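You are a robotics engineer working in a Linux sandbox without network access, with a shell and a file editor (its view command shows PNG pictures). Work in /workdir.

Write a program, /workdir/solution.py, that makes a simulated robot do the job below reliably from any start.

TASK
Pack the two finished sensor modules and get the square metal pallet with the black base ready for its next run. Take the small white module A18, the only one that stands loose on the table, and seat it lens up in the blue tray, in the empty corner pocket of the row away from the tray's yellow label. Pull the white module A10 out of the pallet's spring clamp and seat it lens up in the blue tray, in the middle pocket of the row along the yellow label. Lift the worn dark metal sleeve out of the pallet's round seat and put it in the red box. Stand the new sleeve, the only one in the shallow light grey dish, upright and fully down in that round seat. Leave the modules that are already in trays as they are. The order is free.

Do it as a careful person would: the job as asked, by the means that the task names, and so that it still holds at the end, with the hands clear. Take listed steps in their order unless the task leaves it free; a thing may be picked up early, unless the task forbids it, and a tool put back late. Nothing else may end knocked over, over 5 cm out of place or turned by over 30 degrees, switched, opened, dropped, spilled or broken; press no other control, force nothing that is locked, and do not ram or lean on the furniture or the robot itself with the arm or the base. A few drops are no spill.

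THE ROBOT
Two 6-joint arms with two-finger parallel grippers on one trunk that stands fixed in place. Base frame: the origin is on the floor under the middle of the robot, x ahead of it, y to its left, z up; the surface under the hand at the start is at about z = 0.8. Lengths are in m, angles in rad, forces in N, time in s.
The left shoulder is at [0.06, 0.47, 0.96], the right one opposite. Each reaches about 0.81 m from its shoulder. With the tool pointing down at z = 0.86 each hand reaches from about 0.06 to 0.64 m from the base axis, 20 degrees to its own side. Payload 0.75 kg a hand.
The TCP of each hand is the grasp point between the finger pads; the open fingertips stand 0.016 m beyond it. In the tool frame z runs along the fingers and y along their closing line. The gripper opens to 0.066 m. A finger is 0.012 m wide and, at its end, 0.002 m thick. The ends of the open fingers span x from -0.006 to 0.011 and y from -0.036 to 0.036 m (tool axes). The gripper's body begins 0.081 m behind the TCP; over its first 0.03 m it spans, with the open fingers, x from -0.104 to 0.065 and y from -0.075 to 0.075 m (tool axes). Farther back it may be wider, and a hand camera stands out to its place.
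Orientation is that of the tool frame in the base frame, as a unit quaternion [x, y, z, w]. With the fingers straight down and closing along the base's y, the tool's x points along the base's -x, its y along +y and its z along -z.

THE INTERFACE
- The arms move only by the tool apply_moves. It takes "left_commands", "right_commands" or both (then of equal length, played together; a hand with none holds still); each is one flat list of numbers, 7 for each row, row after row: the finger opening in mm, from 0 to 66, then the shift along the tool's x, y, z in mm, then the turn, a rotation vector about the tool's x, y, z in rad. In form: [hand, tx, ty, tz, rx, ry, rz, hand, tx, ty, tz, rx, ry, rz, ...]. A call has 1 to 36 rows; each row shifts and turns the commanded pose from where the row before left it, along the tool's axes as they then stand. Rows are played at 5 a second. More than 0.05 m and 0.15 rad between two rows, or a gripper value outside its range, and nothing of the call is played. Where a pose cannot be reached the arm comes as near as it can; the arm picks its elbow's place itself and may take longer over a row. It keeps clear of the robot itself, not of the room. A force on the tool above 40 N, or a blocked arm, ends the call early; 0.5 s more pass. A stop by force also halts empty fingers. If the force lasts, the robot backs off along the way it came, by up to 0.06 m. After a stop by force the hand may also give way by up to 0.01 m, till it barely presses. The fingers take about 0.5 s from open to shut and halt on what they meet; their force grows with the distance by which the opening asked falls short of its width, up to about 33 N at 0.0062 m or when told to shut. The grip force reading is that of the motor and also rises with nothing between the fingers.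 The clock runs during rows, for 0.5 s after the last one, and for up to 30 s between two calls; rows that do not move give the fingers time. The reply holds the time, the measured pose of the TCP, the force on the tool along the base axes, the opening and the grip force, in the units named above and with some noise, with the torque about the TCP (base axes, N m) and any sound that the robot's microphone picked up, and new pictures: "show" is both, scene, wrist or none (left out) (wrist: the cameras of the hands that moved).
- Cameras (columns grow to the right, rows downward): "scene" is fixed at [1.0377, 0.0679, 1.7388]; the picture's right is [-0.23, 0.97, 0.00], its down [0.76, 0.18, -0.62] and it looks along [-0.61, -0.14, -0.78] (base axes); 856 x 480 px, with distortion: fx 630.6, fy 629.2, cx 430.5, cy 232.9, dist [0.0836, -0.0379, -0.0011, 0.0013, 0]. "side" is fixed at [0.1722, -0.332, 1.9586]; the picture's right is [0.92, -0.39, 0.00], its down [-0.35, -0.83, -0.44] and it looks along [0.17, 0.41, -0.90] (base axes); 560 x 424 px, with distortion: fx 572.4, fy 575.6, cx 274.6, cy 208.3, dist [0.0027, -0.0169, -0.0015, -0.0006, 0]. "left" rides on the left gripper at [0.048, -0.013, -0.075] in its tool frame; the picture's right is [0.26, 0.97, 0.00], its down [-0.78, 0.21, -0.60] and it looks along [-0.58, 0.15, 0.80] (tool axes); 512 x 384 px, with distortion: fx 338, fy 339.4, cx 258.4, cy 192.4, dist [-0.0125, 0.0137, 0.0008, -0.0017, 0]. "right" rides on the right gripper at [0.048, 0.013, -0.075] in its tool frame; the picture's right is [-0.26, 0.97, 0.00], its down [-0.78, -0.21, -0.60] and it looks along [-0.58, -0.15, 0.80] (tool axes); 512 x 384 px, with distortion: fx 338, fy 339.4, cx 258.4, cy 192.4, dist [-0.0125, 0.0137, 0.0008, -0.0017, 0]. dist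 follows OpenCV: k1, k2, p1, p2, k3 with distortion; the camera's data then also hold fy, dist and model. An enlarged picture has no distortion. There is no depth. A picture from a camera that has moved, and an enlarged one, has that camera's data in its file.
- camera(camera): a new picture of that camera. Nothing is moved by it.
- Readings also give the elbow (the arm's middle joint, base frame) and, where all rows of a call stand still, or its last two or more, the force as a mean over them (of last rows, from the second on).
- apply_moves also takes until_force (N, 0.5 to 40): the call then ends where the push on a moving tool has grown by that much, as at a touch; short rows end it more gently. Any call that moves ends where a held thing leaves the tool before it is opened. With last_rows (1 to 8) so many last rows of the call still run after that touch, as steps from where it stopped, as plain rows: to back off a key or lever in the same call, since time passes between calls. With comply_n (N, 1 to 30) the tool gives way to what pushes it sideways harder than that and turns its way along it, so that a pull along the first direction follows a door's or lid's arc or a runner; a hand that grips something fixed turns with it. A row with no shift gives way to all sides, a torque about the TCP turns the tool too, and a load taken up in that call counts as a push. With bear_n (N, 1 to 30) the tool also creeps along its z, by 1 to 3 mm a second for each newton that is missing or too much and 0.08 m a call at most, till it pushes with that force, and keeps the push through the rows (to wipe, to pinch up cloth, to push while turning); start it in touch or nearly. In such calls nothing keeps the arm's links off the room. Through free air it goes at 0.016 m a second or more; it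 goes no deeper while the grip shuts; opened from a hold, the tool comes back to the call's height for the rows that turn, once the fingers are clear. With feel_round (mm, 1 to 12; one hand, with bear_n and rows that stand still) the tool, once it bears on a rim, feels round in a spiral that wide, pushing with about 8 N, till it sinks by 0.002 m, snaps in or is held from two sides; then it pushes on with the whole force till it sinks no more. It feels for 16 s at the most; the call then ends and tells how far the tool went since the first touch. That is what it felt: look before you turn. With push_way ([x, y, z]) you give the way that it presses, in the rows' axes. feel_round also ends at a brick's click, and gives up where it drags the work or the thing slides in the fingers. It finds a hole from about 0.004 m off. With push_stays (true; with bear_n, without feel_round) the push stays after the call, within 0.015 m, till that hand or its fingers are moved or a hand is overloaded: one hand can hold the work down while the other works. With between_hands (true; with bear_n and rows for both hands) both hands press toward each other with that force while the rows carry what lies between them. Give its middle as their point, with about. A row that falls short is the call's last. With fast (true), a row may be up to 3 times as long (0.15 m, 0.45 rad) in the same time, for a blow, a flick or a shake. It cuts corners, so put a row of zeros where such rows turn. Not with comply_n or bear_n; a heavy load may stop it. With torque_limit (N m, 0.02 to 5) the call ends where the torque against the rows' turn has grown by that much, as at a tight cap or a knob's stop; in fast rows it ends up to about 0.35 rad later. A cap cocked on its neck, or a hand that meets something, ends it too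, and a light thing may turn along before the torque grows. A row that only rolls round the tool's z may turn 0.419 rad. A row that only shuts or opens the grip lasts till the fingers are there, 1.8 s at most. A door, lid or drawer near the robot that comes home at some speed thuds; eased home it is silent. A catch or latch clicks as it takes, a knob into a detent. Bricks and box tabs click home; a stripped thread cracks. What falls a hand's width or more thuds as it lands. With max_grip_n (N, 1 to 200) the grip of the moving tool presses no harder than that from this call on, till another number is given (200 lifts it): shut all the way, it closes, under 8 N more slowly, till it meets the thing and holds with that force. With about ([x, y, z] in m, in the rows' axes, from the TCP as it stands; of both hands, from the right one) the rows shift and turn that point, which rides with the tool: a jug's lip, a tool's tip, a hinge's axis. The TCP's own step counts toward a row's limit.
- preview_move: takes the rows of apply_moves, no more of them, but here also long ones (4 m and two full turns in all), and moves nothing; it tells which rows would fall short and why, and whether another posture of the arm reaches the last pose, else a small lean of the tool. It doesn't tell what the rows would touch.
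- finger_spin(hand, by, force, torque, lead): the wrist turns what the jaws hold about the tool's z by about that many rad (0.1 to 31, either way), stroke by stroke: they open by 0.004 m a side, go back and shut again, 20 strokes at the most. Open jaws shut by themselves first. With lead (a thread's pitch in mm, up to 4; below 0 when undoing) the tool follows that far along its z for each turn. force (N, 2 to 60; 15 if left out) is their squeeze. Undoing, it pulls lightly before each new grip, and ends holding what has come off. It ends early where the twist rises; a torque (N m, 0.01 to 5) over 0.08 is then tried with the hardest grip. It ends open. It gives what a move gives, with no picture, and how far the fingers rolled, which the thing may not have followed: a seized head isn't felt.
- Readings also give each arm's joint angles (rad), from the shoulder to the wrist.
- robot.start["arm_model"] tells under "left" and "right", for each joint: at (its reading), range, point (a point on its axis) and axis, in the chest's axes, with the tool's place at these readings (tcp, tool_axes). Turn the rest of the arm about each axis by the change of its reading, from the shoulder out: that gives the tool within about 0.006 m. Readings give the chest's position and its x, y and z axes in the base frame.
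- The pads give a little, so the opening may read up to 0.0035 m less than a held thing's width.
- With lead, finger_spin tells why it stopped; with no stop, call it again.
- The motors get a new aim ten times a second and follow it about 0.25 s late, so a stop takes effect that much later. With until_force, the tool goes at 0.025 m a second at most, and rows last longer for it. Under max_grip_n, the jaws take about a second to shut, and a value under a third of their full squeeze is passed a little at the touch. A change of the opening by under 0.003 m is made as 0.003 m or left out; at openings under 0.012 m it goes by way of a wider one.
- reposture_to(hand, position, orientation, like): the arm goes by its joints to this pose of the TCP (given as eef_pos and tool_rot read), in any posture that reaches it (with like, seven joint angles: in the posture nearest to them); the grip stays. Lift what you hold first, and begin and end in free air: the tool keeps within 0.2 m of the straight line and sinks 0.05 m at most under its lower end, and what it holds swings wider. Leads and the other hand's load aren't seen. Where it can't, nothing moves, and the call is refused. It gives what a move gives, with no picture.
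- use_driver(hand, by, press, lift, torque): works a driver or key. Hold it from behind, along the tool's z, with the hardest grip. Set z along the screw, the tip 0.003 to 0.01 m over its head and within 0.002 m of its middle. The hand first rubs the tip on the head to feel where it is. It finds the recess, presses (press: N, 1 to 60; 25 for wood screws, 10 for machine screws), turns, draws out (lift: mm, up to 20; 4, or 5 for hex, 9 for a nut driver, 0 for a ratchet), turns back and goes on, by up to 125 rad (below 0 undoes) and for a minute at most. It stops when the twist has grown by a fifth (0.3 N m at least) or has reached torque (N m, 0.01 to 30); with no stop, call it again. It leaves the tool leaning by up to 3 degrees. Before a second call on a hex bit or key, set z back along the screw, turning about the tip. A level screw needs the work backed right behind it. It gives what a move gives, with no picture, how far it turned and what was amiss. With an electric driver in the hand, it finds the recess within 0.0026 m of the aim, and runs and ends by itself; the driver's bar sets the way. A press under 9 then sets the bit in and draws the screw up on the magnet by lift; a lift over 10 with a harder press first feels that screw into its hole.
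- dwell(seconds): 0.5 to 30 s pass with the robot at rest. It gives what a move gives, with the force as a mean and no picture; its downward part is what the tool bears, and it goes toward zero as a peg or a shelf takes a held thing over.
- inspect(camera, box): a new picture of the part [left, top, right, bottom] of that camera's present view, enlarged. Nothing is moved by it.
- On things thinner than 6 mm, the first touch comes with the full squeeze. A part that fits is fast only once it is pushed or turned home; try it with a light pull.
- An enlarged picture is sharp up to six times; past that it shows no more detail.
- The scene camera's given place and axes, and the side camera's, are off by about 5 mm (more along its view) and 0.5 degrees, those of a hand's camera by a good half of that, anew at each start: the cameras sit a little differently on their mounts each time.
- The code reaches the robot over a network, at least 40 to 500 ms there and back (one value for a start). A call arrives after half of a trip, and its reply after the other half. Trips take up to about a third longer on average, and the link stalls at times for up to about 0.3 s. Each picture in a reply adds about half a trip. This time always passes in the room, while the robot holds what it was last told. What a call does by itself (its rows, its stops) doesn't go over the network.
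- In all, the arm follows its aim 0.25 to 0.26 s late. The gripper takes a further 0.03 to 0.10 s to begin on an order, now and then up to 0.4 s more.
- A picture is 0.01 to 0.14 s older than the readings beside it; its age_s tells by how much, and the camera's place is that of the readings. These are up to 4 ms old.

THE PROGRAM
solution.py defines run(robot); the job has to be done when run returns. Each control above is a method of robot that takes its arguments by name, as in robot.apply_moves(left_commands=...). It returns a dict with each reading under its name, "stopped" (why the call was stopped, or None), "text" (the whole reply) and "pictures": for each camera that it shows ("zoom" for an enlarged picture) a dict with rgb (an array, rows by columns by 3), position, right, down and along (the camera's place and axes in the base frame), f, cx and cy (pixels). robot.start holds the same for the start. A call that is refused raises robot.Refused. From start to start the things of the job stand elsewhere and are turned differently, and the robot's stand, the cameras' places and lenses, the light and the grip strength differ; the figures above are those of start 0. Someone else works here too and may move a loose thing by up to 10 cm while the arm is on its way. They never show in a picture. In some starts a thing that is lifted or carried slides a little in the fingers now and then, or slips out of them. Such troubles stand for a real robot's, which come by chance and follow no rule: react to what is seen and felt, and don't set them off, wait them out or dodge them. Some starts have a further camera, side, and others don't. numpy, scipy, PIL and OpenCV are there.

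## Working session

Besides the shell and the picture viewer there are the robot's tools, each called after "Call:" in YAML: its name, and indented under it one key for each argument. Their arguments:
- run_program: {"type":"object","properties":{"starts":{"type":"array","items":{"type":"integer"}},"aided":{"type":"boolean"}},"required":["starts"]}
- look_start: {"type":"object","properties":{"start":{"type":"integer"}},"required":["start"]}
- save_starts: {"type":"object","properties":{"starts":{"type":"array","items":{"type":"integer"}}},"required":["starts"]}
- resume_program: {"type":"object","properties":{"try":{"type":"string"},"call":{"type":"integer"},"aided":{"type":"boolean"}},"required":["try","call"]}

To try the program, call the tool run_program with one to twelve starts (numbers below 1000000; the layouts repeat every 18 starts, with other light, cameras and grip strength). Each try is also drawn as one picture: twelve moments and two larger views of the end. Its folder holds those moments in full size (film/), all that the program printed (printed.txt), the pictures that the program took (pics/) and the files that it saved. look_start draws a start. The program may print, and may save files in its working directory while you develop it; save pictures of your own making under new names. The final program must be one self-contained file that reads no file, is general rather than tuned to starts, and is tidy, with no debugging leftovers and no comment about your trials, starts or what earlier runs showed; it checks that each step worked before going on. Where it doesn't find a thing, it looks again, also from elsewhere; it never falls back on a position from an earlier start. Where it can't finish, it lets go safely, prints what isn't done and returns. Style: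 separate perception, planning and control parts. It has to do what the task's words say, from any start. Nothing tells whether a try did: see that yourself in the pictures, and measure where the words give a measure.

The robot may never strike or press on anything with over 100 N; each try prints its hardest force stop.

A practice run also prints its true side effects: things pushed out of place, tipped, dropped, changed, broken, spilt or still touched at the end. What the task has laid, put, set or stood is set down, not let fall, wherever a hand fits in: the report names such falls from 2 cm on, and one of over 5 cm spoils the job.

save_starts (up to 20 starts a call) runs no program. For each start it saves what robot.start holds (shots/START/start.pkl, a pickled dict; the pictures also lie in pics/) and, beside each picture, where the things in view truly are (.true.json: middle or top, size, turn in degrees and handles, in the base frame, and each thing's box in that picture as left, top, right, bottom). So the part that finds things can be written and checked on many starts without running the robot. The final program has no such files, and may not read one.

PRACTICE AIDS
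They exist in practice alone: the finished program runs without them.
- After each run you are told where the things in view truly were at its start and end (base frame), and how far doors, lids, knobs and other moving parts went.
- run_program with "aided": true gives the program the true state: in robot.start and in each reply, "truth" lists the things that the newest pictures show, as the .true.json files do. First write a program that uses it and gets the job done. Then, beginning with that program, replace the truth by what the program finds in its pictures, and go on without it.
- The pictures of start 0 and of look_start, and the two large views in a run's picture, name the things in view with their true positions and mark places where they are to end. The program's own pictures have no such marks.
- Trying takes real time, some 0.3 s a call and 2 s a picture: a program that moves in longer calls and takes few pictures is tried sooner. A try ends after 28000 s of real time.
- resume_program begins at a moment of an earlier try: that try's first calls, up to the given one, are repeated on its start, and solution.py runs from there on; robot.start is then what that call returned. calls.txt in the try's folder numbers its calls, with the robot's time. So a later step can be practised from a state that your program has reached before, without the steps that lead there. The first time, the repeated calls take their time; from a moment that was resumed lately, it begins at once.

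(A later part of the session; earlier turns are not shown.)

Call:
run_program:
  starts: [248,249,250,251,252,253,254,255,256,257,258,259]

```text
start 248: the program ran to its end; ended at 506 s after 148 calls; force stops 0; side effects: none; picture: runs/043_start248/film.png
truly, at the start (base frame, m): sensor module middle [0.564, 0.03, 0.814], turned 163.0 degrees; blue module tray back right pocket top [0.47, -0.174, 0.805], turned -90.0 degrees; sensor module middle [0.403, 0.076, 0.872], turned -90.0 degrees; blue module tray front middle pocket top [0.416, -0.12, 0.805], turned -90.0 degrees; worn lens sleeve middle [0.454, 0.092, 0.858], turned -90.0 degrees; red reject box middle [0.396, 0.267, 0.817], turned -92.0 degrees; lens sleeve middle [0.628, 0.135, 0.815], turned -90.0 degrees; round pallet seat top [0.454, 0.092, 0.847], turned -90.0 degrees; nest jaw middle [0.413, 0.045, 0.852], slid to 0.0004 (shut 0.0, open 0.006); workpiece pallet middle [0.433, 0.08, 0.835], turned -90.0 degrees; pressure knob middle [0.585, 0.32, 0.866], turned to 0.0 degrees (shut -90.0, open 45.0); blue module tray middle [0.443, -0.12, 0.807], turned -90.0 degrees; sensor module middle [0.47, -0.066, 0.819], turned -90.0 degrees; air valve lever middle [0.585, 0.421, 0.865], turned to 0.0 degrees (shut 0.0, open 90.0); sleeve dish middle [0.628, 0.135, 0.808], turned -86.0 degrees; alcohol dispenser dish middle [0.565, 0.55, 0.863], slid to -0.0 (shut 0.0, open 0.005)
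truly, at the end (base frame, m): sensor module middle [0.47, -0.175, 0.819], turned 90.0 degrees; blue module tray back right pocket top [0.47, -0.175, 0.805], turned -90.0 degrees; sensor module middle [0.415, -0.12, 0.819], turned -89.0 degrees; blue module tray front middle pocket top [0.416, -0.121, 0.805], turned -90.0 degrees; worn lens sleeve middle [0.392, 0.266, 0.815], turned -123.0 degrees; red reject box middle [0.396, 0.267, 0.817], turned -92.0 degrees; lens sleeve middle [0.453, 0.092, 0.858], turned -147.0 degrees; round pallet seat top [0.454, 0.092, 0.847], turned -90.0 degrees; air valve lever middle [0.585, 0.421, 0.865], turned to 0.0 degrees (shut 0.0, open 90.0); pressure knob middle [0.585, 0.32, 0.866], turned to 0.0 degrees (shut -90.0, open 45.0); trim dial middle [0.55, -0.518, 0.849], turned to 0.0 degrees (shut -90.0, open 90.0); alcohol dispenser dish middle [0.565, 0.55, 0.863], slid to -0.0 (shut 0.0, open 0.005); store button middle [0.542, -0.572, 0.843], slid to -0.0 (shut 0.0, open 0.003); blue module tray middle [0.443, -0.121, 0.807], turned -90.0 degrees; workpiece pallet middle [0.433, 0.08, 0.835], turned -90.0 degrees; alcohol dispenser middle [0.565, 0.55, 0.827], turned -90.0 degrees
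truly, parts that move: nest jaw slides from 0 (shut) to 6 (open) mm: 0.4 at the start, -0 to 0.6 on the way, -0 at the end; pressure knob turns from -90 (shut) to 45 (open) degrees: 0 at the start, 0 to 0 on the way, 0 at the end; air valve lever turns from 0 (shut) to 90 (open) degrees: 0 at the start, 0 to 0 on the way, 0 at the end; alcohol dispenser dish slides from 0 (shut) to 5 (open) mm: -0 at the start, -0 to -0 on the way, -0 at the end; trim dial turns from -90 (shut) to 90 (open) degrees: 0 at the start, 0 to 0 on the way, 0 at the end; store button slides from 0 (shut) to 3 (open) mm: -0 at the start, -0 to -0 on the way, -0 at the end; test button slides from 0 (shut) to 3 (open) mm: -0 at the start, -0 to -0 on the way, -0 at the end
the left hand does not settle
new does not go down into its place

start 249: the program ran to its end; ended at 318 s after 86 calls; force stops 0; side effects: none; picture: runs/043_start249/film.png
truly, at the start (base frame, m): sensor module middle [0.642, -0.106, 0.814], turned 128.0 degrees; blue module tray back right pocket top [0.444, -0.324, 0.805], turned -90.0 degrees; sensor module middle [0.377, -0.074, 0.872], turned -90.0 degrees; blue module tray front middle pocket top [0.39, -0.27, 0.805], turned -90.0 degrees; worn lens sleeve middle [0.428, -0.058, 0.858], turned -90.0 degrees; red reject box middle [0.303, 0.13, 0.817], turned -140.0 degrees; lens sleeve middle [0.602, -0.015, 0.815], turned -90.0 degrees; round pallet seat top [0.428, -0.058, 0.847], turned -90.0 degrees; nest jaw middle [0.387, -0.105, 0.852], slid to 0.0004 (shut 0.0, open 0.006); workpiece pallet middle [0.407, -0.07, 0.835], turned -90.0 degrees; sensor module middle [0.444, -0.216, 0.819], turned -90.0 degrees; blue module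 tray middle [0.417, -0.27, 0.807], turned -90.0 degrees; pressure knob middle [0.585, 0.17, 0.866], turned to 0.0 degrees (shut -90.0, open 45.0); air valve lever middle [0.585, 0.271, 0.865], turned to 0.0 degrees (shut 0.0, open 90.0); sleeve dish middle [0.602, -0.015, 0.808], turned -86.0 degrees; sensor module middle [0.604, -0.469, 0.819], turned -89.0 degrees
truly, at the end (base frame, m): sensor module middle [0.444, -0.323, 0.819], turned 90.0 degrees; blue module tray back right pocket top [0.444, -0.324, 0.805], turned -90.0 degrees; sensor module middle [0.39, -0.27, 0.819], turned -90.0 degrees; blue module tray front middle pocket top [0.39, -0.27, 0.805], turned -90.0 degrees; worn lens sleeve middle [0.302, 0.132, 0.815], turned -170.0 degrees; red reject box middle [0.303, 0.13, 0.817], turned -140.0 degrees; lens sleeve middle [0.428, -0.059, 0.858], turned -15.0 degrees; round pallet seat top [0.428, -0.058, 0.847], turned -90.0 degrees; blue module tray middle [0.417, -0.27, 0.807], turned -90.0 degrees; sensor module middle [0.444, -0.216, 0.819], turned -90.0 degrees; nest jaw middle [0.387, -0.105, 0.852], slid to -0.0 (shut 0.0, open 0.006); air valve lever middle [0.585, 0.271, 0.865], turned to 0.0 degrees (shut 0.0, open 90.0); workpiece pallet middle [0.407, -0.07, 0.835], turned -90.0 degrees
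truly, parts that move: nest jaw slides from 0 (shut) to 6 (open) mm: 0.4 at the start, -0 to 0.5 on the way, -0 at the end; pressure knob turns from -90 (shut) to 45 (open) degrees: 0 at the start, 0 to 0 on the way, 0 at the end; air valve lever turns from 0 (shut) to 90 (open) degrees: 0 at the start, 0 to 0 on the way, 0 at the end; alcohol dispenser dish slides from 0 (shut) to 5 (open) mm: -0 at the start, -0 to -0 on the way, -0 at the end; pallet stopper slides from 0 (shut) to 12 (open) mm: -0 at the start, -0 to -0 on the way, -0 at the end

start 250: the program ran to its end; ended at 330 s after 93 calls; force stops 0; side effects: none; picture: runs/043_start250/film.png
truly, at the start (base frame, m): sensor module middle [0.551, 0.007, 0.814], turned -52.0 degrees; blue module tray back right pocket top [0.476, -0.074, 0.805], turned -90.0 degrees; sensor module middle [0.409, 0.176, 0.872], turned -90.0 degrees; blue module tray front middle pocket top [0.422, -0.02, 0.805], turned -90.0 degrees; worn lens sleeve middle [0.46, 0.192, 0.858], turned -90.0 degrees; red reject box middle [0.374, 0.375, 0.817], turned 125.0 degrees; lens sleeve middle [0.634, 0.235, 0.815], turned -90.0 degrees; round pallet seat top [0.46, 0.192, 0.847], turned -90.0 degrees; nest jaw middle [0.419, 0.145, 0.852], slid to 0.0004 (shut 0.0, open 0.006); workpiece pallet middle [0.439, 0.18, 0.835], turned -90.0 degrees; blue module tray middle [0.449, -0.02, 0.807], turned -90.0 degrees; sensor module middle [0.476, 0.034, 0.819], turned -90.0 degrees; sleeve dish middle [0.634, 0.235, 0.808], turned -86.0 degrees; pressure knob middle [0.635, 0.42, 0.866], turned to 0.0 degrees (shut -90.0, open 45.0); sensor module middle [0.636, -0.219, 0.819], turned -89.0 degrees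; sensor module middle [0.637, -0.273, 0.819], turned -89.0 degrees
truly, at the end (base frame, m): sensor module middle [0.475, -0.074, 0.819], turned -90.0 degrees; blue module tray back right pocket top [0.476, -0.074, 0.805], turned -90.0 degrees; sensor module middle [0.421, -0.019, 0.819], turned 90.0 degrees; blue module tray front middle pocket top [0.422, -0.02, 0.805], turned -90.0 degrees; worn lens sleeve middle [0.37, 0.374, 0.815], turned -86.0 degrees; red reject box middle [0.374, 0.375, 0.817], turned 125.0 degrees; lens sleeve middle [0.46, 0.192, 0.858], turned -76.0 degrees; round pallet seat top [0.46, 0.192, 0.847], turned -90.0 degrees; nest jaw middle [0.419, 0.145, 0.852], slid to -0.0 (shut 0.0, open 0.006); workpiece pallet middle [0.439, 0.18, 0.835], turned -90.0 degrees; store button middle [0.592, -0.472, 0.843], slid to -0.0 (shut 0.0, open 0.003); test button middle [0.592, -0.505, 0.843], slid to -0.0 (shut 0.0, open 0.003); pressure knob middle [0.635, 0.42, 0.866], turned to 0.0 degrees (shut -90.0, open 45.0)
truly, parts that move: nest jaw slides from 0 (shut) to 6 (open) mm: 0.4 at the start, -0 to 0.6 on the way, -0 at the end; pressure knob turns from -90 (shut) to 45 (open) degrees: 0 at the start, 0 to 0 on the way, 0 at the end; trim dial turns from -90 (shut) to 90 (open) degrees: 0 at the start, 0 to 0 on the way, 0 at the end; store button slides from 0 (shut) to 3 (open) mm: -0 at the start, -0 to -0 on the way, -0 at the end; test button slides from 0 (shut) to 3 (open) mm: -0 at the start, -0 to -0 on the way, -0 at the end; air valve lever turns from 0 (shut) to 90 (open) degrees: 0 at the start, 0 to 0 on the way, 0 at the end; alcohol dispenser dish slides from 0 (shut) to 5 (open) mm: -0 at the start, -0 to -0 on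 the way, -0 at the end

start 251: the program ran to its end; ended at 444 s after 159 calls; force stops 0; side effects: none; picture: runs/043_start251/film.png
truly, at the start (base frame, m): sensor module middle [0.602, -0.24, 0.814], turned -74.0 degrees; blue module tray back right pocket top [0.482, -0.224, 0.805], turned -90.0 degrees; sensor module middle [0.415, 0.026, 0.872], turned -90.0 degrees; blue module tray front middle pocket top [0.428, -0.17, 0.805], turned -90.0 degrees; worn lens sleeve middle [0.466, 0.042, 0.858], turned -90.0 degrees; red reject box middle [0.528, 0.284, 0.817], turned -178.0 degrees; lens sleeve middle [0.64, 0.085, 0.815], turned -90.0 degrees; round pallet seat top [0.466, 0.042, 0.847], turned -90.0 degrees; nest jaw middle [0.425, -0.005, 0.852], slid to 0.0004 (shut 0.0, open 0.006); workpiece pallet middle [0.445, 0.03, 0.835], turned -90.0 degrees; blue module tray middle [0.455, -0.17, 0.807], turned -90.0 degrees; sensor module middle [0.482, -0.116, 0.819], turned -90.0 degrees
truly, at the end (base frame, m): sensor module middle [0.479, -0.225, 0.819], turned -90.0 degrees; blue module tray back right pocket top [0.48, -0.224, 0.805], turned -90.0 degrees; sensor module middle [0.426, -0.17, 0.819], turned -91.0 degrees; blue module tray front middle pocket top [0.427, -0.17, 0.805], turned -90.0 degrees; worn lens sleeve middle [0.524, 0.283, 0.815], turned -85.0 degrees; red reject box middle [0.528, 0.284, 0.817], turned -177.0 degrees; lens sleeve middle [0.466, 0.042, 0.858], turned -147.0 degrees; round pallet seat top [0.466, 0.042, 0.847], turned -90.0 degrees; blue module tray middle [0.454, -0.17, 0.807], turned -90.0 degrees; sensor module middle [0.481, -0.116, 0.819], turned -90.0 degrees
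truly, parts that move: nest jaw slides from 0 (shut) to 6 (open) mm: 0.4 at the start, -0 to 0.6 on the way, -0 at the end; pressure knob turns from -90 (shut) to 45 (open) degrees: 0 at the start, 0 to 0 on the way, 0 at the end; air valve lever turns from 0 (shut) to 90 (open) degrees: 0 at the start, 0 to 0 on the way, 0 at the end; alcohol dispenser dish slides from 0 (shut) to 5 (open) mm: -0 at the start, -0 to -0 on the way, -0 at the end

start 252: the program ran to its end; ended at 388 s after 113 calls; force stops 0; side effects: none; picture: runs/043_start252/film.png
truly, at the start (base frame, m): sensor module middle [0.564, -0.031, 0.814], turned 37.0 degrees; blue module tray back right pocket top [0.448, -0.124, 0.805], turned -90.0 degrees; sensor module middle [0.381, 0.126, 0.872], turned -90.0 degrees; blue module tray front middle pocket top [0.394, -0.07, 0.805], turned -90.0 degrees; worn lens sleeve middle [0.432, 0.142, 0.858], turned -90.0 degrees; red reject box middle [0.408, 0.353, 0.817], turned -44.0 degrees; lens sleeve middle [0.606, 0.185, 0.815], turned -90.0 degrees; round pallet seat top [0.432, 0.142, 0.847], turned -90.0 degrees; nest jaw middle [0.391, 0.095, 0.852], slid to 0.0004 (shut 0.0, open 0.006); return button middle [0.544, -0.652, 0.855], slid to -0.0 (shut 0.0, open 0.003); feed button middle [0.544, -0.705, 0.855], slid to -0.0 (shut 0.0, open 0.003); workpiece pallet middle [0.411, 0.13, 0.835], turned -90.0 degrees; emergency stop button middle [0.56, -0.772, 0.881], slid to 0.0 (shut 0.0, open 0.007); test button middle [0.542, -0.555, 0.843], slid to -0.0 (shut 0.0, open 0.003); nest switch middle [0.595, -0.65, 0.861], turned to 0.0 degrees (shut 0.0, open 90.0); sensor module middle [0.448, -0.016,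 0.819], turned -90.0 degrees
truly, at the end (base frame, m): sensor module middle [0.448, -0.124, 0.819], turned 89.0 degrees; blue module tray back right pocket top [0.448, -0.124, 0.805], turned -90.0 degrees; sensor module middle [0.394, -0.071, 0.819], turned -90.0 degrees; blue module tray front middle pocket top [0.394, -0.07, 0.805], turned -90.0 degrees; worn lens sleeve middle [0.404, 0.352, 0.815], turned -73.0 degrees; red reject box middle [0.408, 0.353, 0.817], turned -44.0 degrees; lens sleeve middle [0.431, 0.141, 0.858], turned -103.0 degrees; round pallet seat top [0.432, 0.142, 0.847], turned -90.0 degrees; workpiece pallet middle [0.411, 0.13, 0.835], turned -90.0 degrees; nest jaw middle [0.391, 0.095, 0.852], slid to -0.0 (shut 0.0, open 0.006); trim dial middle [0.55, -0.468, 0.849], turned to 0.0 degrees (shut -90.0, open 90.0); pressure knob middle [0.585, 0.37, 0.866], turned to 0.0 degrees (shut -90.0, open 45.0); store button middle [0.542, -0.522, 0.843], slid to -0.0 (shut 0.0, open 0.003); air valve lever middle [0.585, 0.471, 0.865], turned to 0.0 degrees (shut 0.0, open 90.0); test button middle [0.542, -0.555, 0.843], slid to -0.0 (shut 0.0, open 0.003)
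truly, parts that move: nest jaw slides from 0 (shut) to 6 (open) mm: 0.4 at the start, -0 to 0.6 on the way, -0 at the end; return button slides from 0 (shut) to 3 (open) mm: -0 at the start, -0 to -0 on the way, -0 at the end; feed button slides from 0 (shut) to 3 (open) mm: -0 at the start, -0 to -0 on the way, -0 at the end; emergency stop button slides from 0 (shut) to 7 (open) mm: 0 at the start, 0 to 0 on the way, 0 at the end; test button slides from 0 (shut) to 3 (open) mm: -0 at the start, -0 to -0 on the way, -0 at the end; nest switch turns from 0 (shut) to 90 (open) degrees: 0 at the start, 0 to 0 on the way, 0 at the end; main switch turns from 0 (shut) to 90 (open) degrees: 90 at the start, 90 to 90 on the way, 90 at the end; tester hood turns from 0 (shut) to 105 (open) degrees: -0 at the start, -0 to -0 on the way, -0 at the end

start 253: the program ran to its end; ended at 350 s after 87 calls; force stops 0; side effects: none; picture: runs/043_start253/film.png
truly, at the start (base frame, m): sensor module middle [0.602, 0.039, 0.814], turned -76.0 degrees; blue module tray back right pocket top [0.362, -0.124, 0.805], turned -90.0 degrees; sensor module middle [0.295, 0.126, 0.872], turned -90.0 degrees; blue module tray front middle pocket top [0.308, -0.07, 0.805], turned -90.0 degrees; worn lens sleeve middle [0.346, 0.142, 0.858], turned -90.0 degrees; red reject box middle [0.323, 0.372, 0.817], turned -167.0 degrees; lens sleeve middle [0.52, 0.185, 0.815], turned -90.0 degrees; round pallet seat top [0.346, 0.142, 0.847], turned -90.0 degrees; blue module tray middle [0.335, -0.07, 0.807], turned -90.0 degrees; sensor module middle [0.362, -0.016, 0.819], turned -90.0 degrees; nest jaw middle [0.305, 0.095, 0.852], slid to 0.0004 (shut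 0.0, open 0.006); workpiece pallet middle [0.325, 0.13, 0.835], turned -90.0 degrees; sensor module middle [0.522, -0.269, 0.819], turned -88.0 degrees; sensor module middle [0.576, -0.267, 0.819], turned -88.0 degrees; sensor module middle [0.523, -0.323, 0.819], turned -88.0 degrees; black module tray middle [0.55, -0.322, 0.807], turned -88.0 degrees
truly, at the end (base frame, m): sensor module middle [0.362, -0.123, 0.819], turned -90.0 degrees; blue module tray back right pocket top [0.362, -0.123, 0.805], turned -90.0 degrees; sensor module middle [0.307, -0.07, 0.819], turned 90.0 degrees; blue module tray front middle pocket top [0.308, -0.069, 0.805], turned -90.0 degrees; worn lens sleeve middle [0.319, 0.371, 0.815], turned -47.0 degrees; red reject box middle [0.323, 0.372, 0.817], turned -167.0 degrees; lens sleeve middle [0.345, 0.142, 0.858], turned -61.0 degrees; round pallet seat top [0.346, 0.142, 0.847], turned -90.0 degrees; workpiece pallet middle [0.325, 0.13, 0.835], turned -90.0 degrees; nest jaw middle [0.305, 0.095, 0.852], slid to -0.0 (shut 0.0, open 0.006); sensor module middle [0.524, -0.377, 0.819], turned -88.0 degrees; sensor module middle [0.523, -0.323, 0.819], turned -88.0 degrees; trim dial middle [0.55, -0.468, 0.849], turned to 0.0 degrees (shut -90.0, open 90.0); pressure knob middle [0.585, 0.37, 0.866], turned to 0.0 degrees (shut -90.0, open 45.0); sensor module middle [0.522, -0.269, 0.819], turned -88.0 degrees; air valve lever middle [0.585, 0.471, 0.865], turned to 0.0 degrees (shut 0.0, open 90.0)
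truly, parts that move: nest jaw slides from 0 (shut) to 6 (open) mm: 0.4 at the start, -0 to 0.6 on the way, -0 at the end; trim dial turns from -90 (shut) to 90 (open) degrees: 0 at the start, 0 to 0 on the way, 0 at the end; pressure knob turns from -90 (shut) to 45 (open) degrees: 0 at the start, 0 to 0 on the way, 0 at the end; air valve lever turns from 0 (shut) to 90 (open) degrees: 0 at the start, 0 to 0 on the way, 0 at the end

start 254: the program ran to its end; ended at 383 s after 100 calls; force stops 0; side effects: none; picture: runs/043_start254/film.png
truly, at the start (base frame, m): sensor module middle [0.517, -0.031, 0.814], turned 176.0 degrees; blue module tray back right pocket top [0.369, -0.124, 0.805], turned -90.0 degrees; sensor module middle [0.302, 0.126, 0.872], turned -90.0 degrees; blue module tray front middle pocket top [0.315, -0.07, 0.805], turned -90.0 degrees; worn lens sleeve middle [0.353, 0.142, 0.858], turned -90.0 degrees; red reject box middle [0.418, 0.42, 0.817], turned 123.0 degrees; lens sleeve middle [0.527, 0.185, 0.815], turned -90.0 degrees; round pallet seat top [0.353, 0.142, 0.847], turned -90.0 degrees; nest jaw middle [0.312, 0.095, 0.852], slid to 0.0004 (shut 0.0, open 0.006); sensor module middle [0.369, -0.016, 0.819], turned -90.0 degrees; blue module tray middle [0.342, -0.07, 0.807], turned -90.0 degrees; workpiece pallet middle [0.332, 0.13, 0.835], turned -90.0 degrees; sleeve dish middle [0.527, 0.185, 0.808], turned -86.0 degrees; pressure knob middle [0.585, 0.37, 0.866], turned to 0.0 degrees (shut -90.0, open 45.0); air valve lever middle [0.585, 0.471, 0.865], turned to 0.0 degrees (shut 0.0, open 90.0); sensor module middle [0.529, -0.269, 0.819], turned -89.0 degrees
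truly, at the end (base frame, m): sensor module middle [0.369, -0.124, 0.819], turned -90.0 degrees; blue module tray back right pocket top [0.369, -0.124, 0.805], turned -90.0 degrees; sensor module middle [0.314, -0.069, 0.819], turned 90.0 degrees; blue module tray front middle pocket top [0.315, -0.07, 0.805], turned -90.0 degrees; worn lens sleeve middle [0.414, 0.419, 0.815], turned -86.0 degrees; red reject box middle [0.418, 0.42, 0.817], turned 123.0 degrees; lens sleeve middle [0.353, 0.142, 0.858], turned -116.0 degrees; round pallet seat top [0.353, 0.142, 0.847], turned -90.0 degrees; workpiece pallet middle [0.332, 0.13, 0.835], turned -90.0 degrees; nest jaw middle [0.312, 0.095, 0.852], slid to -0.0 (shut 0.0, open 0.006); trim dial middle [0.55, -0.468, 0.849], turned to 0.0 degrees (shut -90.0, open 90.0); sensor module middle [0.531, -0.377, 0.819], turned -89.0 degrees; pressure knob middle [0.585, 0.37, 0.866], turned to 0.0 degrees (shut -90.0, open 45.0); store button middle [0.542, -0.522, 0.843], slid to -0.0 (shut 0.0, open 0.003); sensor module middle [0.529, -0.269, 0.819], turned -89.0 degrees; air valve lever middle [0.585, 0.471, 0.865], turned to 0.0 degrees (shut 0.0, open 90.0)
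truly, parts that move: nest jaw slides from 0 (shut) to 6 (open) mm: 0.4 at the start, -0 to 0.6 on the way, -0 at the end; pressure knob turns from -90 (shut) to 45 (open) degrees: 0 at the start, 0 to 0 on the way, 0 at the end; air valve lever turns from 0 (shut) to 90 (open) degrees: 0 at the start, 0 to 0 on the way, 0 at the end; trim dial turns from -90 (shut) to 90 (open) degrees: 0 at the start, 0 to 0 on the way, 0 at the end; store button slides from 0 (shut) to 3 (open) mm: -0 at the start, -0 to -0 on the way, -0 at the end; alcohol dispenser dish slides from 0 (shut) to 5 (open) mm: -0 at the start, -0 to -0 on the way, -0 at the end
new is not where it was

start 255: the program ran to its end; ended at 472 s after 125 calls; force stops 0; side effects: none; picture: runs/043_start255/film.png
truly, at the start (base frame, m): sensor module middle [0.484, -0.002, 0.814], turned 19.0 degrees; blue module tray back right pocket top [0.327, -0.124, 0.805], turned -90.0 degrees; sensor module middle [0.26, 0.126, 0.872], turned -90.0 degrees; blue module tray front middle pocket top [0.273, -0.07, 0.805], turned -90.0 degrees; worn lens sleeve middle [0.311, 0.142, 0.858], turned -90.0 degrees; red reject box middle [0.317, 0.416, 0.817], turned 7.0 degrees; lens sleeve middle [0.485, 0.185, 0.815], turned -90.0 degrees; round pallet seat top [0.311, 0.142, 0.847], turned -90.0 degrees; pressure knob middle [0.535, 0.37, 0.866], turned to 0.0 degrees (shut -90.0, open 45.0); sensor module middle [0.327, -0.016, 0.819], turned -90.0 degrees; blue module tray middle [0.3, -0.07, 0.807], turned -90.0 degrees; nest jaw middle [0.27, 0.095, 0.852], slid to 0.0004 (shut 0.0, open 0.006); air valve lever middle [0.535, 0.471, 0.865], turned to 0.0 degrees (shut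 0.0, open 90.0); sleeve dish middle [0.485, 0.185, 0.808], turned -86.0 degrees; workpiece pallet middle [0.29, 0.13, 0.835], turned -90.0 degrees; hex key middle [0.59, 0.17, 0.802], turned -78.0 degrees
truly, at the end (base frame, m): sensor module middle [0.327, -0.125, 0.819], turned 90.0 degrees; blue module tray back right pocket top [0.327, -0.124, 0.805], turned -90.0 degrees; sensor module middle [0.273, -0.069, 0.819], turned 90.0 degrees; blue module tray front middle pocket top [0.273, -0.07, 0.805], turned -90.0 degrees; worn lens sleeve middle [0.313, 0.415, 0.815], turned -53.0 degrees; red reject box middle [0.317, 0.416, 0.817], turned 7.0 degrees; lens sleeve middle [0.311, 0.142, 0.858], turned -73.0 degrees; round pallet seat top [0.311, 0.142, 0.847], turned -90.0 degrees; pressure knob middle [0.535, 0.37, 0.866], turned to 0.0 degrees (shut -90.0, open 45.0); trim dial middle [0.5, -0.468, 0.849], turned to 0.0 degrees (shut -90.0, open 90.0); workpiece pallet middle [0.29, 0.13, 0.835], turned -90.0 degrees; sensor module middle [0.489, -0.377, 0.819], turned -89.0 degrees; sensor module middle [0.488, -0.323, 0.819], turned -89.0 degrees; nest jaw middle [0.27, 0.095, 0.852], slid to -0.0 (shut 0.0, open 0.006); store button middle [0.492, -0.522, 0.843], slid to -0.0 (shut 0.0, open 0.003); sensor module middle [0.487, -0.269, 0.819], turned -89.0 degrees
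truly, parts that move: pressure knob turns from -90 (shut) to 45 (open) degrees: 0 at the start, 0 to 0 on the way, 0 at the end; nest jaw slides from 0 (shut) to 6 (open) mm: 0.4 at the start, -0 to 0.6 on the way, -0 at the end; air valve lever turns from 0 (shut) to 90 (open) degrees: 0 at the start, 0 to 0 on the way, 0 at the end; store button slides from 0 (shut) to 3 (open) mm: -0 at the start, -0 to -0 on the way, -0 at the end; test button slides from 0 (shut) to 3 (open) mm: -0 at the start, -0 to -0 on the way, -0 at the end; trim dial turns from -90 (shut) to 90 (open) degrees: 0 at the start, 0 to 0 on the way, 0 at the end; alcohol dispenser dish slides from 0 (shut) to 5 (open) mm: -0 at the start, -0 to -0 on the way, -0 at the end
A18 is not where it was

start 256: the program ran to its end; ended at 353 s after 108 calls; force stops 0; side effects: none; picture: runs/043_start256/film.png
truly, at the start (base frame, m): sensor module middle [0.45, 0.037, 0.814], turned -74.0 degrees; blue module tray back right pocket top [0.363, -0.124, 0.805], turned -90.0 degrees; sensor module middle [0.296, 0.126, 0.872], turned -90.0 degrees; blue module tray front middle pocket top [0.309, -0.07, 0.805], turned -90.0 degrees; worn lens sleeve middle [0.347, 0.142, 0.858], turned -90.0 degrees; red reject box middle [0.334, 0.365, 0.817], turned -112.0 degrees; lens sleeve middle [0.521, 0.185, 0.815], turned -90.0 degrees; round pallet seat top [0.347, 0.142, 0.847], turned -90.0 degrees; sensor module middle [0.363, -0.016, 0.819], turned -90.0 degrees; nest jaw middle [0.306, 0.095, 0.852], slid to 0.0004 (shut 0.0, open 0.006); blue module tray middle [0.336, -0.07, 0.807], turned -90.0 degrees; workpiece pallet middle [0.326, 0.13, 0.835], turned -90.0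 degrees; sleeve dish middle [0.521, 0.185, 0.808], turned -86.0 degrees; pressure knob middle [0.585, 0.37, 0.866], turned to 0.0 degrees (shut -90.0, open 45.0); sensor module middle [0.523, -0.269, 0.819], turned -88.0 degrees; hex key middle [0.626, 0.17, 0.802], turned -78.0 degrees
truly, at the end (base frame, m): sensor module middle [0.359, -0.124, 0.819], turned -91.0 degrees; blue module tray back right pocket top [0.358, -0.124, 0.805], turned -91.0 degrees; sensor module middle [0.305, -0.069, 0.819], turned -91.0 degrees; blue module tray front middle pocket top [0.305, -0.069, 0.805], turned -91.0 degrees; worn lens sleeve middle [0.329, 0.364, 0.815], turned -6.0 degrees; red reject box middle [0.334, 0.365, 0.817], turned -112.0 degrees; lens sleeve middle [0.346, 0.142, 0.858], turned -89.0 degrees; round pallet seat top [0.347, 0.142, 0.847], turned -90.0 degrees; workpiece pallet middle [0.326, 0.13, 0.835], turned -90.0 degrees; nest jaw middle [0.306, 0.095, 0.852], slid to -0.0 (shut 0.0, open 0.006); sensor module middle [0.525, -0.377, 0.819], turned -88.0 degrees; trim dial middle [0.55, -0.468, 0.849], turned to 0.0 degrees (shut -90.0, open 90.0); pressure knob middle [0.585, 0.37, 0.866], turned to 0.0 degrees (shut -90.0, open 45.0); sensor module middle [0.524, -0.323, 0.819], turned -88.0 degrees; air valve lever middle [0.585, 0.471, 0.865], turned to 0.0 degrees (shut 0.0, open 90.0); sensor module middle [0.523, -0.269, 0.819], turned -88.0 degrees
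truly, parts that move: nest jaw slides from 0 (shut) to 6 (open) mm: 0.4 at the start, -0 to 0.6 on the way, -0 at the end; pressure knob turns from -90 (shut) to 45 (open) degrees: 0 at the start, 0 to 0 on the way, 0 at the end; air valve lever turns from 0 (shut) to 90 (open) degrees: 0 at the start, 0 to 0 on the way, 0 at the end; trim dial turns from -90 (shut) to 90 (open) degrees: 0 at the start, 0 to 0 on the way, 0 at the end; store button slides from 0 (shut) to 3 (open) mm: -0 at the start, -0 to -0 on the way, -0 at the end

start 257: the program ran to its end; ended at 519 s after 133 calls; force stops 0; side effects: none; picture: runs/043_start257/film.png
truly, at the start (base frame, m): sensor module middle [0.575, 0.077, 0.814], turned 3.0 degrees; blue module tray back right pocket top [0.425, -0.124, 0.805], turned -90.0 degrees; sensor module middle [0.358, 0.126, 0.872], turned -90.0 degrees; blue module tray front middle pocket top [0.371, -0.07, 0.805], turned -90.0 degrees; worn lens sleeve middle [0.409, 0.142, 0.858], turned -90.0 degrees; red reject box middle [0.312, 0.339, 0.817], turned -100.0 degrees; lens sleeve middle [0.583, 0.185, 0.815], turned -90.0 degrees; round pallet seat top [0.409, 0.142, 0.847], turned -90.0 degrees; nest jaw middle [0.368, 0.095, 0.852], slid to 0.0004 (shut 0.0, open 0.006); blue module tray middle [0.398, -0.07, 0.807], turned -90.0 degrees; sensor module middle [0.425, -0.016, 0.819], turned -90.0 degrees; workpiece pallet middle [0.388, 0.13, 0.835], turned -90.0 degrees; pressure knob middle [0.535, 0.37, 0.866], turned to 0.0 degrees (shut -90.0, open 45.0); sleeve dish middle [0.583, 0.185, 0.808], turned -86.0 degrees; air valve lever middle [0.535, 0.471, 0.865], turned to 0.0 degrees (shut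 0.0, open 90.0)
truly, at the end (base frame, m): sensor module middle [0.425, -0.124, 0.819], turned 90.0 degrees; blue module tray back right pocket top [0.425, -0.124, 0.805], turned -90.0 degrees; sensor module middle [0.371, -0.07, 0.819], turned -90.0 degrees; blue module tray front middle pocket top [0.371, -0.07, 0.805], turned -90.0 degrees; worn lens sleeve middle [0.31, 0.338, 0.815], turned -114.0 degrees; red reject box middle [0.312, 0.339, 0.817], turned -100.0 degrees; lens sleeve middle [0.409, 0.142, 0.858], turned -76.0 degrees; round pallet seat top [0.409, 0.142, 0.847], turned -90.0 degrees; pressure knob middle [0.535, 0.37, 0.866], turned to 0.0 degrees (shut -90.0, open 45.0); trim dial middle [0.5, -0.468, 0.849], turned to 0.0 degrees (shut -90.0, open 90.0); air valve lever middle [0.535, 0.471, 0.865], turned to 0.0 degrees (shut 0.0, open 90.0); store button middle [0.492, -0.522, 0.843], slid to -0.0 (shut 0.0, open 0.003); workpiece pallet middle [0.388, 0.13, 0.835], turned -90.0 degrees; nest jaw middle [0.368, 0.095, 0.852], slid to -0.0 (shut 0.0, open 0.006); alcohol dispenser dish middle [0.515, 0.6, 0.863], slid to -0.0 (shut 0.0, open 0.005); alcohol dispenser middle [0.515, 0.6, 0.827], turned -90.0 degrees
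truly, parts that move: nest jaw slides from 0 (shut) to 6 (open) mm: 0.4 at the start, -0 to 0.6 on the way, -0 at the end; pressure knob turns from -90 (shut) to 45 (open) degrees: 0 at the start, 0 to 0 on the way, 0 at the end; air valve lever turns from 0 (shut) to 90 (open) degrees: 0 at the start, 0 to 0 on the way, 0 at the end; alcohol dispenser dish slides from 0 (shut) to 5 (open) mm: -0 at the start, -0 to -0 on the way, -0 at the end; trim dial turns from -90 (shut) to 90 (open) degrees: 0 at the start, 0 to 0 on the way, 0 at the end; store button slides from 0 (shut) to 3 (open) mm: -0 at the start, -0 to -0 on the way, -0 at the end; right spares door turns from 0 (shut) to 110 (open) degrees: 0 at the start, 0 to 0 on the way, 0 at the end; pallet stopper slides from 0 (shut) to 12 (open) mm: -0 at the start, -0 to -0 on the way, -0 at the end
A10 is not where it was

start 258: the program ran to its end; ended at 335 s after 100 calls; force stops 0; side effects: none; picture: runs/043_start258/film.png
truly, at the start (base frame, m): sensor module middle [0.493, -0.086, 0.814], turned 79.0 degrees; blue module tray back right pocket top [0.348, -0.074, 0.805], turned -90.0 degrees; sensor module middle [0.281, 0.176, 0.872], turned -90.0 degrees; blue module tray front middle pocket top [0.294, -0.02, 0.805], turned -90.0 degrees; worn lens sleeve middle [0.332, 0.192, 0.858], turned -90.0 degrees; red reject box middle [0.363, 0.466, 0.817], turned 84.0 degrees; lens sleeve middle [0.506, 0.235, 0.815], turned -90.0 degrees; round pallet seat top [0.332, 0.192, 0.847], turned -90.0 degrees; blue module tray middle [0.321, -0.02, 0.807], turned -90.0 degrees; sensor module middle [0.348, 0.034, 0.819], turned -90.0 degrees; nest jaw middle [0.291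, 0.145, 0.852], slid to 0.0004 (shut 0.0, open 0.006); workpiece pallet middle [0.311, 0.18, 0.835], turned -90.0 degrees; pressure knob middle [0.585, 0.42, 0.866], turned to 0.0 degrees (shut -90.0, open 45.0); sensor module middle [0.508, -0.219, 0.819], turned -89.0 degrees; air valve lever middle [0.585, 0.521, 0.865], turned to 0.0 degrees (shut 0.0, open 90.0); sensor module middle [0.562, -0.217, 0.819], turned -89.0 degrees
truly, at the end (base frame, m): sensor module middle [0.348, -0.076, 0.819], turned 90.0 degrees; blue module tray back right pocket top [0.348, -0.074, 0.805], turned -90.0 degrees; sensor module middle [0.295, -0.021, 0.819], turned -90.0 degrees; blue module tray front middle pocket top [0.294, -0.02, 0.805], turned -90.0 degrees; worn lens sleeve middle [0.36, 0.464, 0.815], turned 25.0 degrees; red reject box middle [0.363, 0.466, 0.817], turned 84.0 degrees; lens sleeve middle [0.333, 0.191, 0.858], turned -87.0 degrees; round pallet seat top [0.332, 0.192, 0.847], turned -90.0 degrees; workpiece pallet middle [0.311, 0.18, 0.835], turned -90.0 degrees; nest jaw middle [0.291, 0.145, 0.852], slid to -0.0 (shut 0.0, open 0.006); sensor module middle [0.51, -0.327, 0.819], turned -89.0 degrees; trim dial middle [0.55, -0.418, 0.849], turned to 0.0 degrees (shut -90.0, open 90.0); store button middle [0.542, -0.472, 0.843], slid to -0.0 (shut 0.0, open 0.003); sensor module middle [0.509, -0.273, 0.819], turned -89.0 degrees; pressure knob middle [0.585, 0.42, 0.866], turned to 0.0 degrees (shut -90.0, open 45.0); test button middle [0.542, -0.505, 0.843], slid to -0.0 (shut 0.0, open 0.003)
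truly, parts that move: nest jaw slides from 0 (shut) to 6 (open) mm: 0.4 at the start, -0 to 0.6 on the way, -0 at the end; pressure knob turns from -90 (shut) to 45 (open) degrees: 0 at the start, 0 to 0 on the way, 0 at the end; air valve lever turns from 0 (shut) to 90 (open) degrees: 0 at the start, 0 to 0 on the way, 0 at the end; trim dial turns from -90 (shut) to 90 (open) degrees: 0 at the start, 0 to 0 on the way, 0 at the end; store button slides from 0 (shut) to 3 (open) mm: -0 at the start, -0 to -0 on the way, -0 at the end; test button slides from 0 (shut) to 3 (open) mm: -0 at the start, -0 to -0 on the way, -0 at the end; alcohol dispenser dish slides from 0 (shut) to 5 (open) mm: -0 at the start, -0 to -0 on the way, -0 at the end

start 259: the program ran to its end; ended at 487 s after 148 calls; force stops 0; side effects: none; picture: runs/043_start259/film.png
truly, at the start (base frame, m): sensor module middle [0.602, 0.033, 0.814], turned -109.0 degrees; blue module tray back right pocket top [0.522, -0.124, 0.805], turned -90.0 degrees; sensor module middle [0.455, 0.126, 0.872], turned -90.0 degrees; blue module tray front middle pocket top [0.468, -0.07, 0.805], turned -90.0 degrees; worn lens sleeve middle [0.506, 0.142, 0.858], turned -90.0 degrees; red reject box middle [0.379, 0.405, 0.817], turned 142.0 degrees; lens sleeve middle [0.68, 0.185, 0.815], turned -90.0 degrees; round pallet seat top [0.506, 0.142, 0.847], turned -90.0 degrees; nest jaw middle [0.465, 0.095, 0.852], slid to 0.0004 (shut 0.0, open 0.006); blue module tray middle [0.495, -0.07, 0.807], turned -90.0 degrees; sensor module middle [0.522, -0.016, 0.819], turned -90.0 degrees; workpiece pallet middle [0.485, 0.13, 0.835], turned -90.0 degrees
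truly, at the end (base frame, m): sensor module middle [0.522, -0.124, 0.819], turned -90.0 degrees; blue module tray back right pocket top [0.522, -0.124, 0.805], turned -90.0 degrees; sensor module middle [0.467, -0.071, 0.819], turned -90.0 degrees; blue module tray front middle pocket top [0.468, -0.07, 0.805], turned -90.0 degrees; worn lens sleeve middle [0.375, 0.403, 0.815], turned -68.0 degrees; red reject box middle [0.379, 0.405, 0.817], turned 142.0 degrees; lens sleeve middle [0.505, 0.142, 0.858], turned -61.0 degrees; round pallet seat top [0.506, 0.142, 0.847], turned -90.0 degrees; nest jaw middle [0.465, 0.095, 0.852], slid to -0.0 (shut 0.0, open 0.006); workpiece pallet middle [0.485, 0.13, 0.835], turned -90.0 degrees; trim dial middle [0.6, -0.468, 0.849], turned to 0.0 degrees (shut -90.0, open 90.0); pressure knob middle [0.635, 0.37, 0.866], turned to 0.0 degrees (shut -90.0, open 45.0)
truly, parts that move: nest jaw slides from 0 (shut) to 6 (open) mm: 0.4 at the start, -0 to 0.6 on the way, -0 at the end; pressure knob turns from -90 (shut) to 45 (open) degrees: 0 at the start, 0 to 0 on the way, 0 at the end; trim dial turns from -90 (shut) to 90 (open) degrees: 0 at the start, 0 to 0 on the way, 0 at the end; air valve lever turns from 0 (shut) to 90 (open) degrees: 0 at the start, 0 to 0 on the way, 0 at the end; alcohol dispenser dish slides from 0 (shut) to 5 (open) mm: -0 at the start, -0 to -0 on the way, -0 at the end; right spares door turns from 0 (shut) to 110 (open) degrees: 0 at the start, 0 to 0 on the way, 0 at the end
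```

View /workdir/runs/043_start248/film.png

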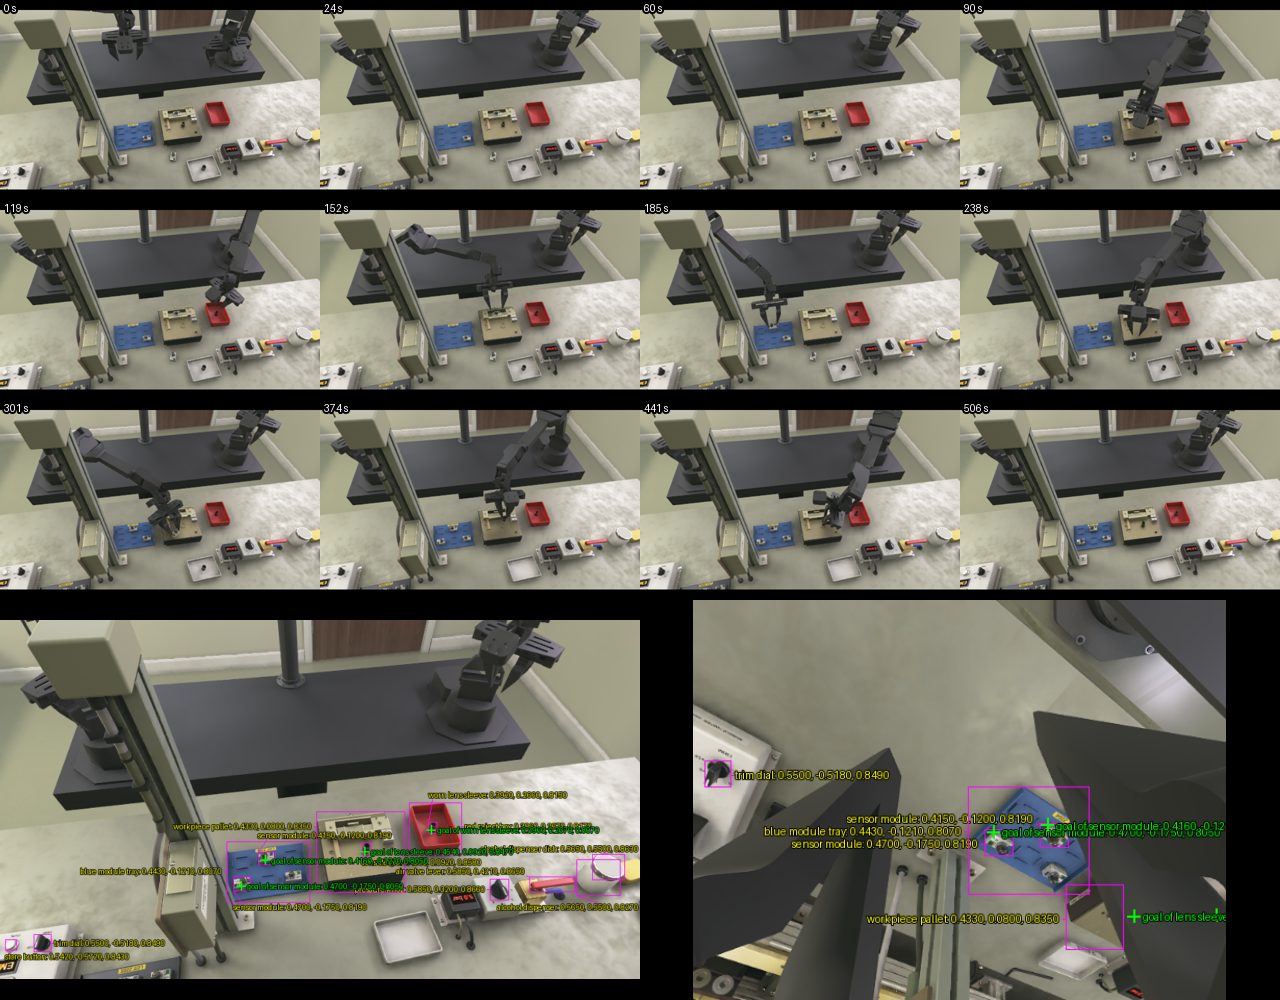

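```bash
cd /workdir; cmp solution.py final_run043.py && cmp solution.py runs/043_start248/solution.py && echo same; sed -n 1,32p solution.py; grep -nE "open\(|pickle|truth|imwrite|imread|environ|TODO|debug|trial|start [0-9]" solution.py; grep -n "print(" solution.py; grep -nE "^\s*#" solution.py; python3 -m pyflakes solution.py 2>&1 | head
```

```text
same
"""Packs two sensor modules into the blue tray and changes the sleeve of the pallet.

Parts: geometry, shapes of the things, perception, planning, control, the job.
Poses are 4x4 matrices. The shapes are written in millimetres, all else in metres.
"""
import contextlib
import functools
import itertools
import math

import cv2
import numpy as np
from scipy.spatial import ConvexHull
from scipy.spatial.transform import Rotation

MM = 0.001
DEG = math.pi / 180
TABLE = 0.8
EX, EY, EZ = np.eye(3)


# ======================================================================== geometry

def unit(v):
    v = np.asarray(v, float)
    return v / (np.linalg.norm(v, axis=-1, keepdims=True) + 1e-12)


def rot(vector):
    return cv2.Rodrigues(np.asarray(vector, float))[0]


666:        """Step of the tones across each edge point (points, trials, 2), and how large it is along."""
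675:        """From about -1 to 1: how well the picture shows each edge point at each trial pixel."""
2385:            print(trouble)
2449:                print("Not done:", step)
22:# ======================================================================== geometry
147:# ======================================================================== shapes
149:# How the colour (log RGB) inside an edge differs from the colour outside; zeros if not known.
158:# Some edges only show where their outward side faces the eye, others only where it faces away.
266:# Where the lens stands on a module (mm), and the direction from it to the flex cable.
448:# Places on the things, each in the frame of its thing.
455:# The gripper, in the tool's frame. TIP lies between the fingertips.
498:# ======================================================================== kinematics
564:# ======================================================================== perception
1062:    # ---- the arms
1098:    # ---- the things
1157:    # ---- the cameras
1327:# ======================================================================== planning
1789:# ======================================================================== control
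2078:# ======================================================================== the job
python3.13: No module named pyflakes
```

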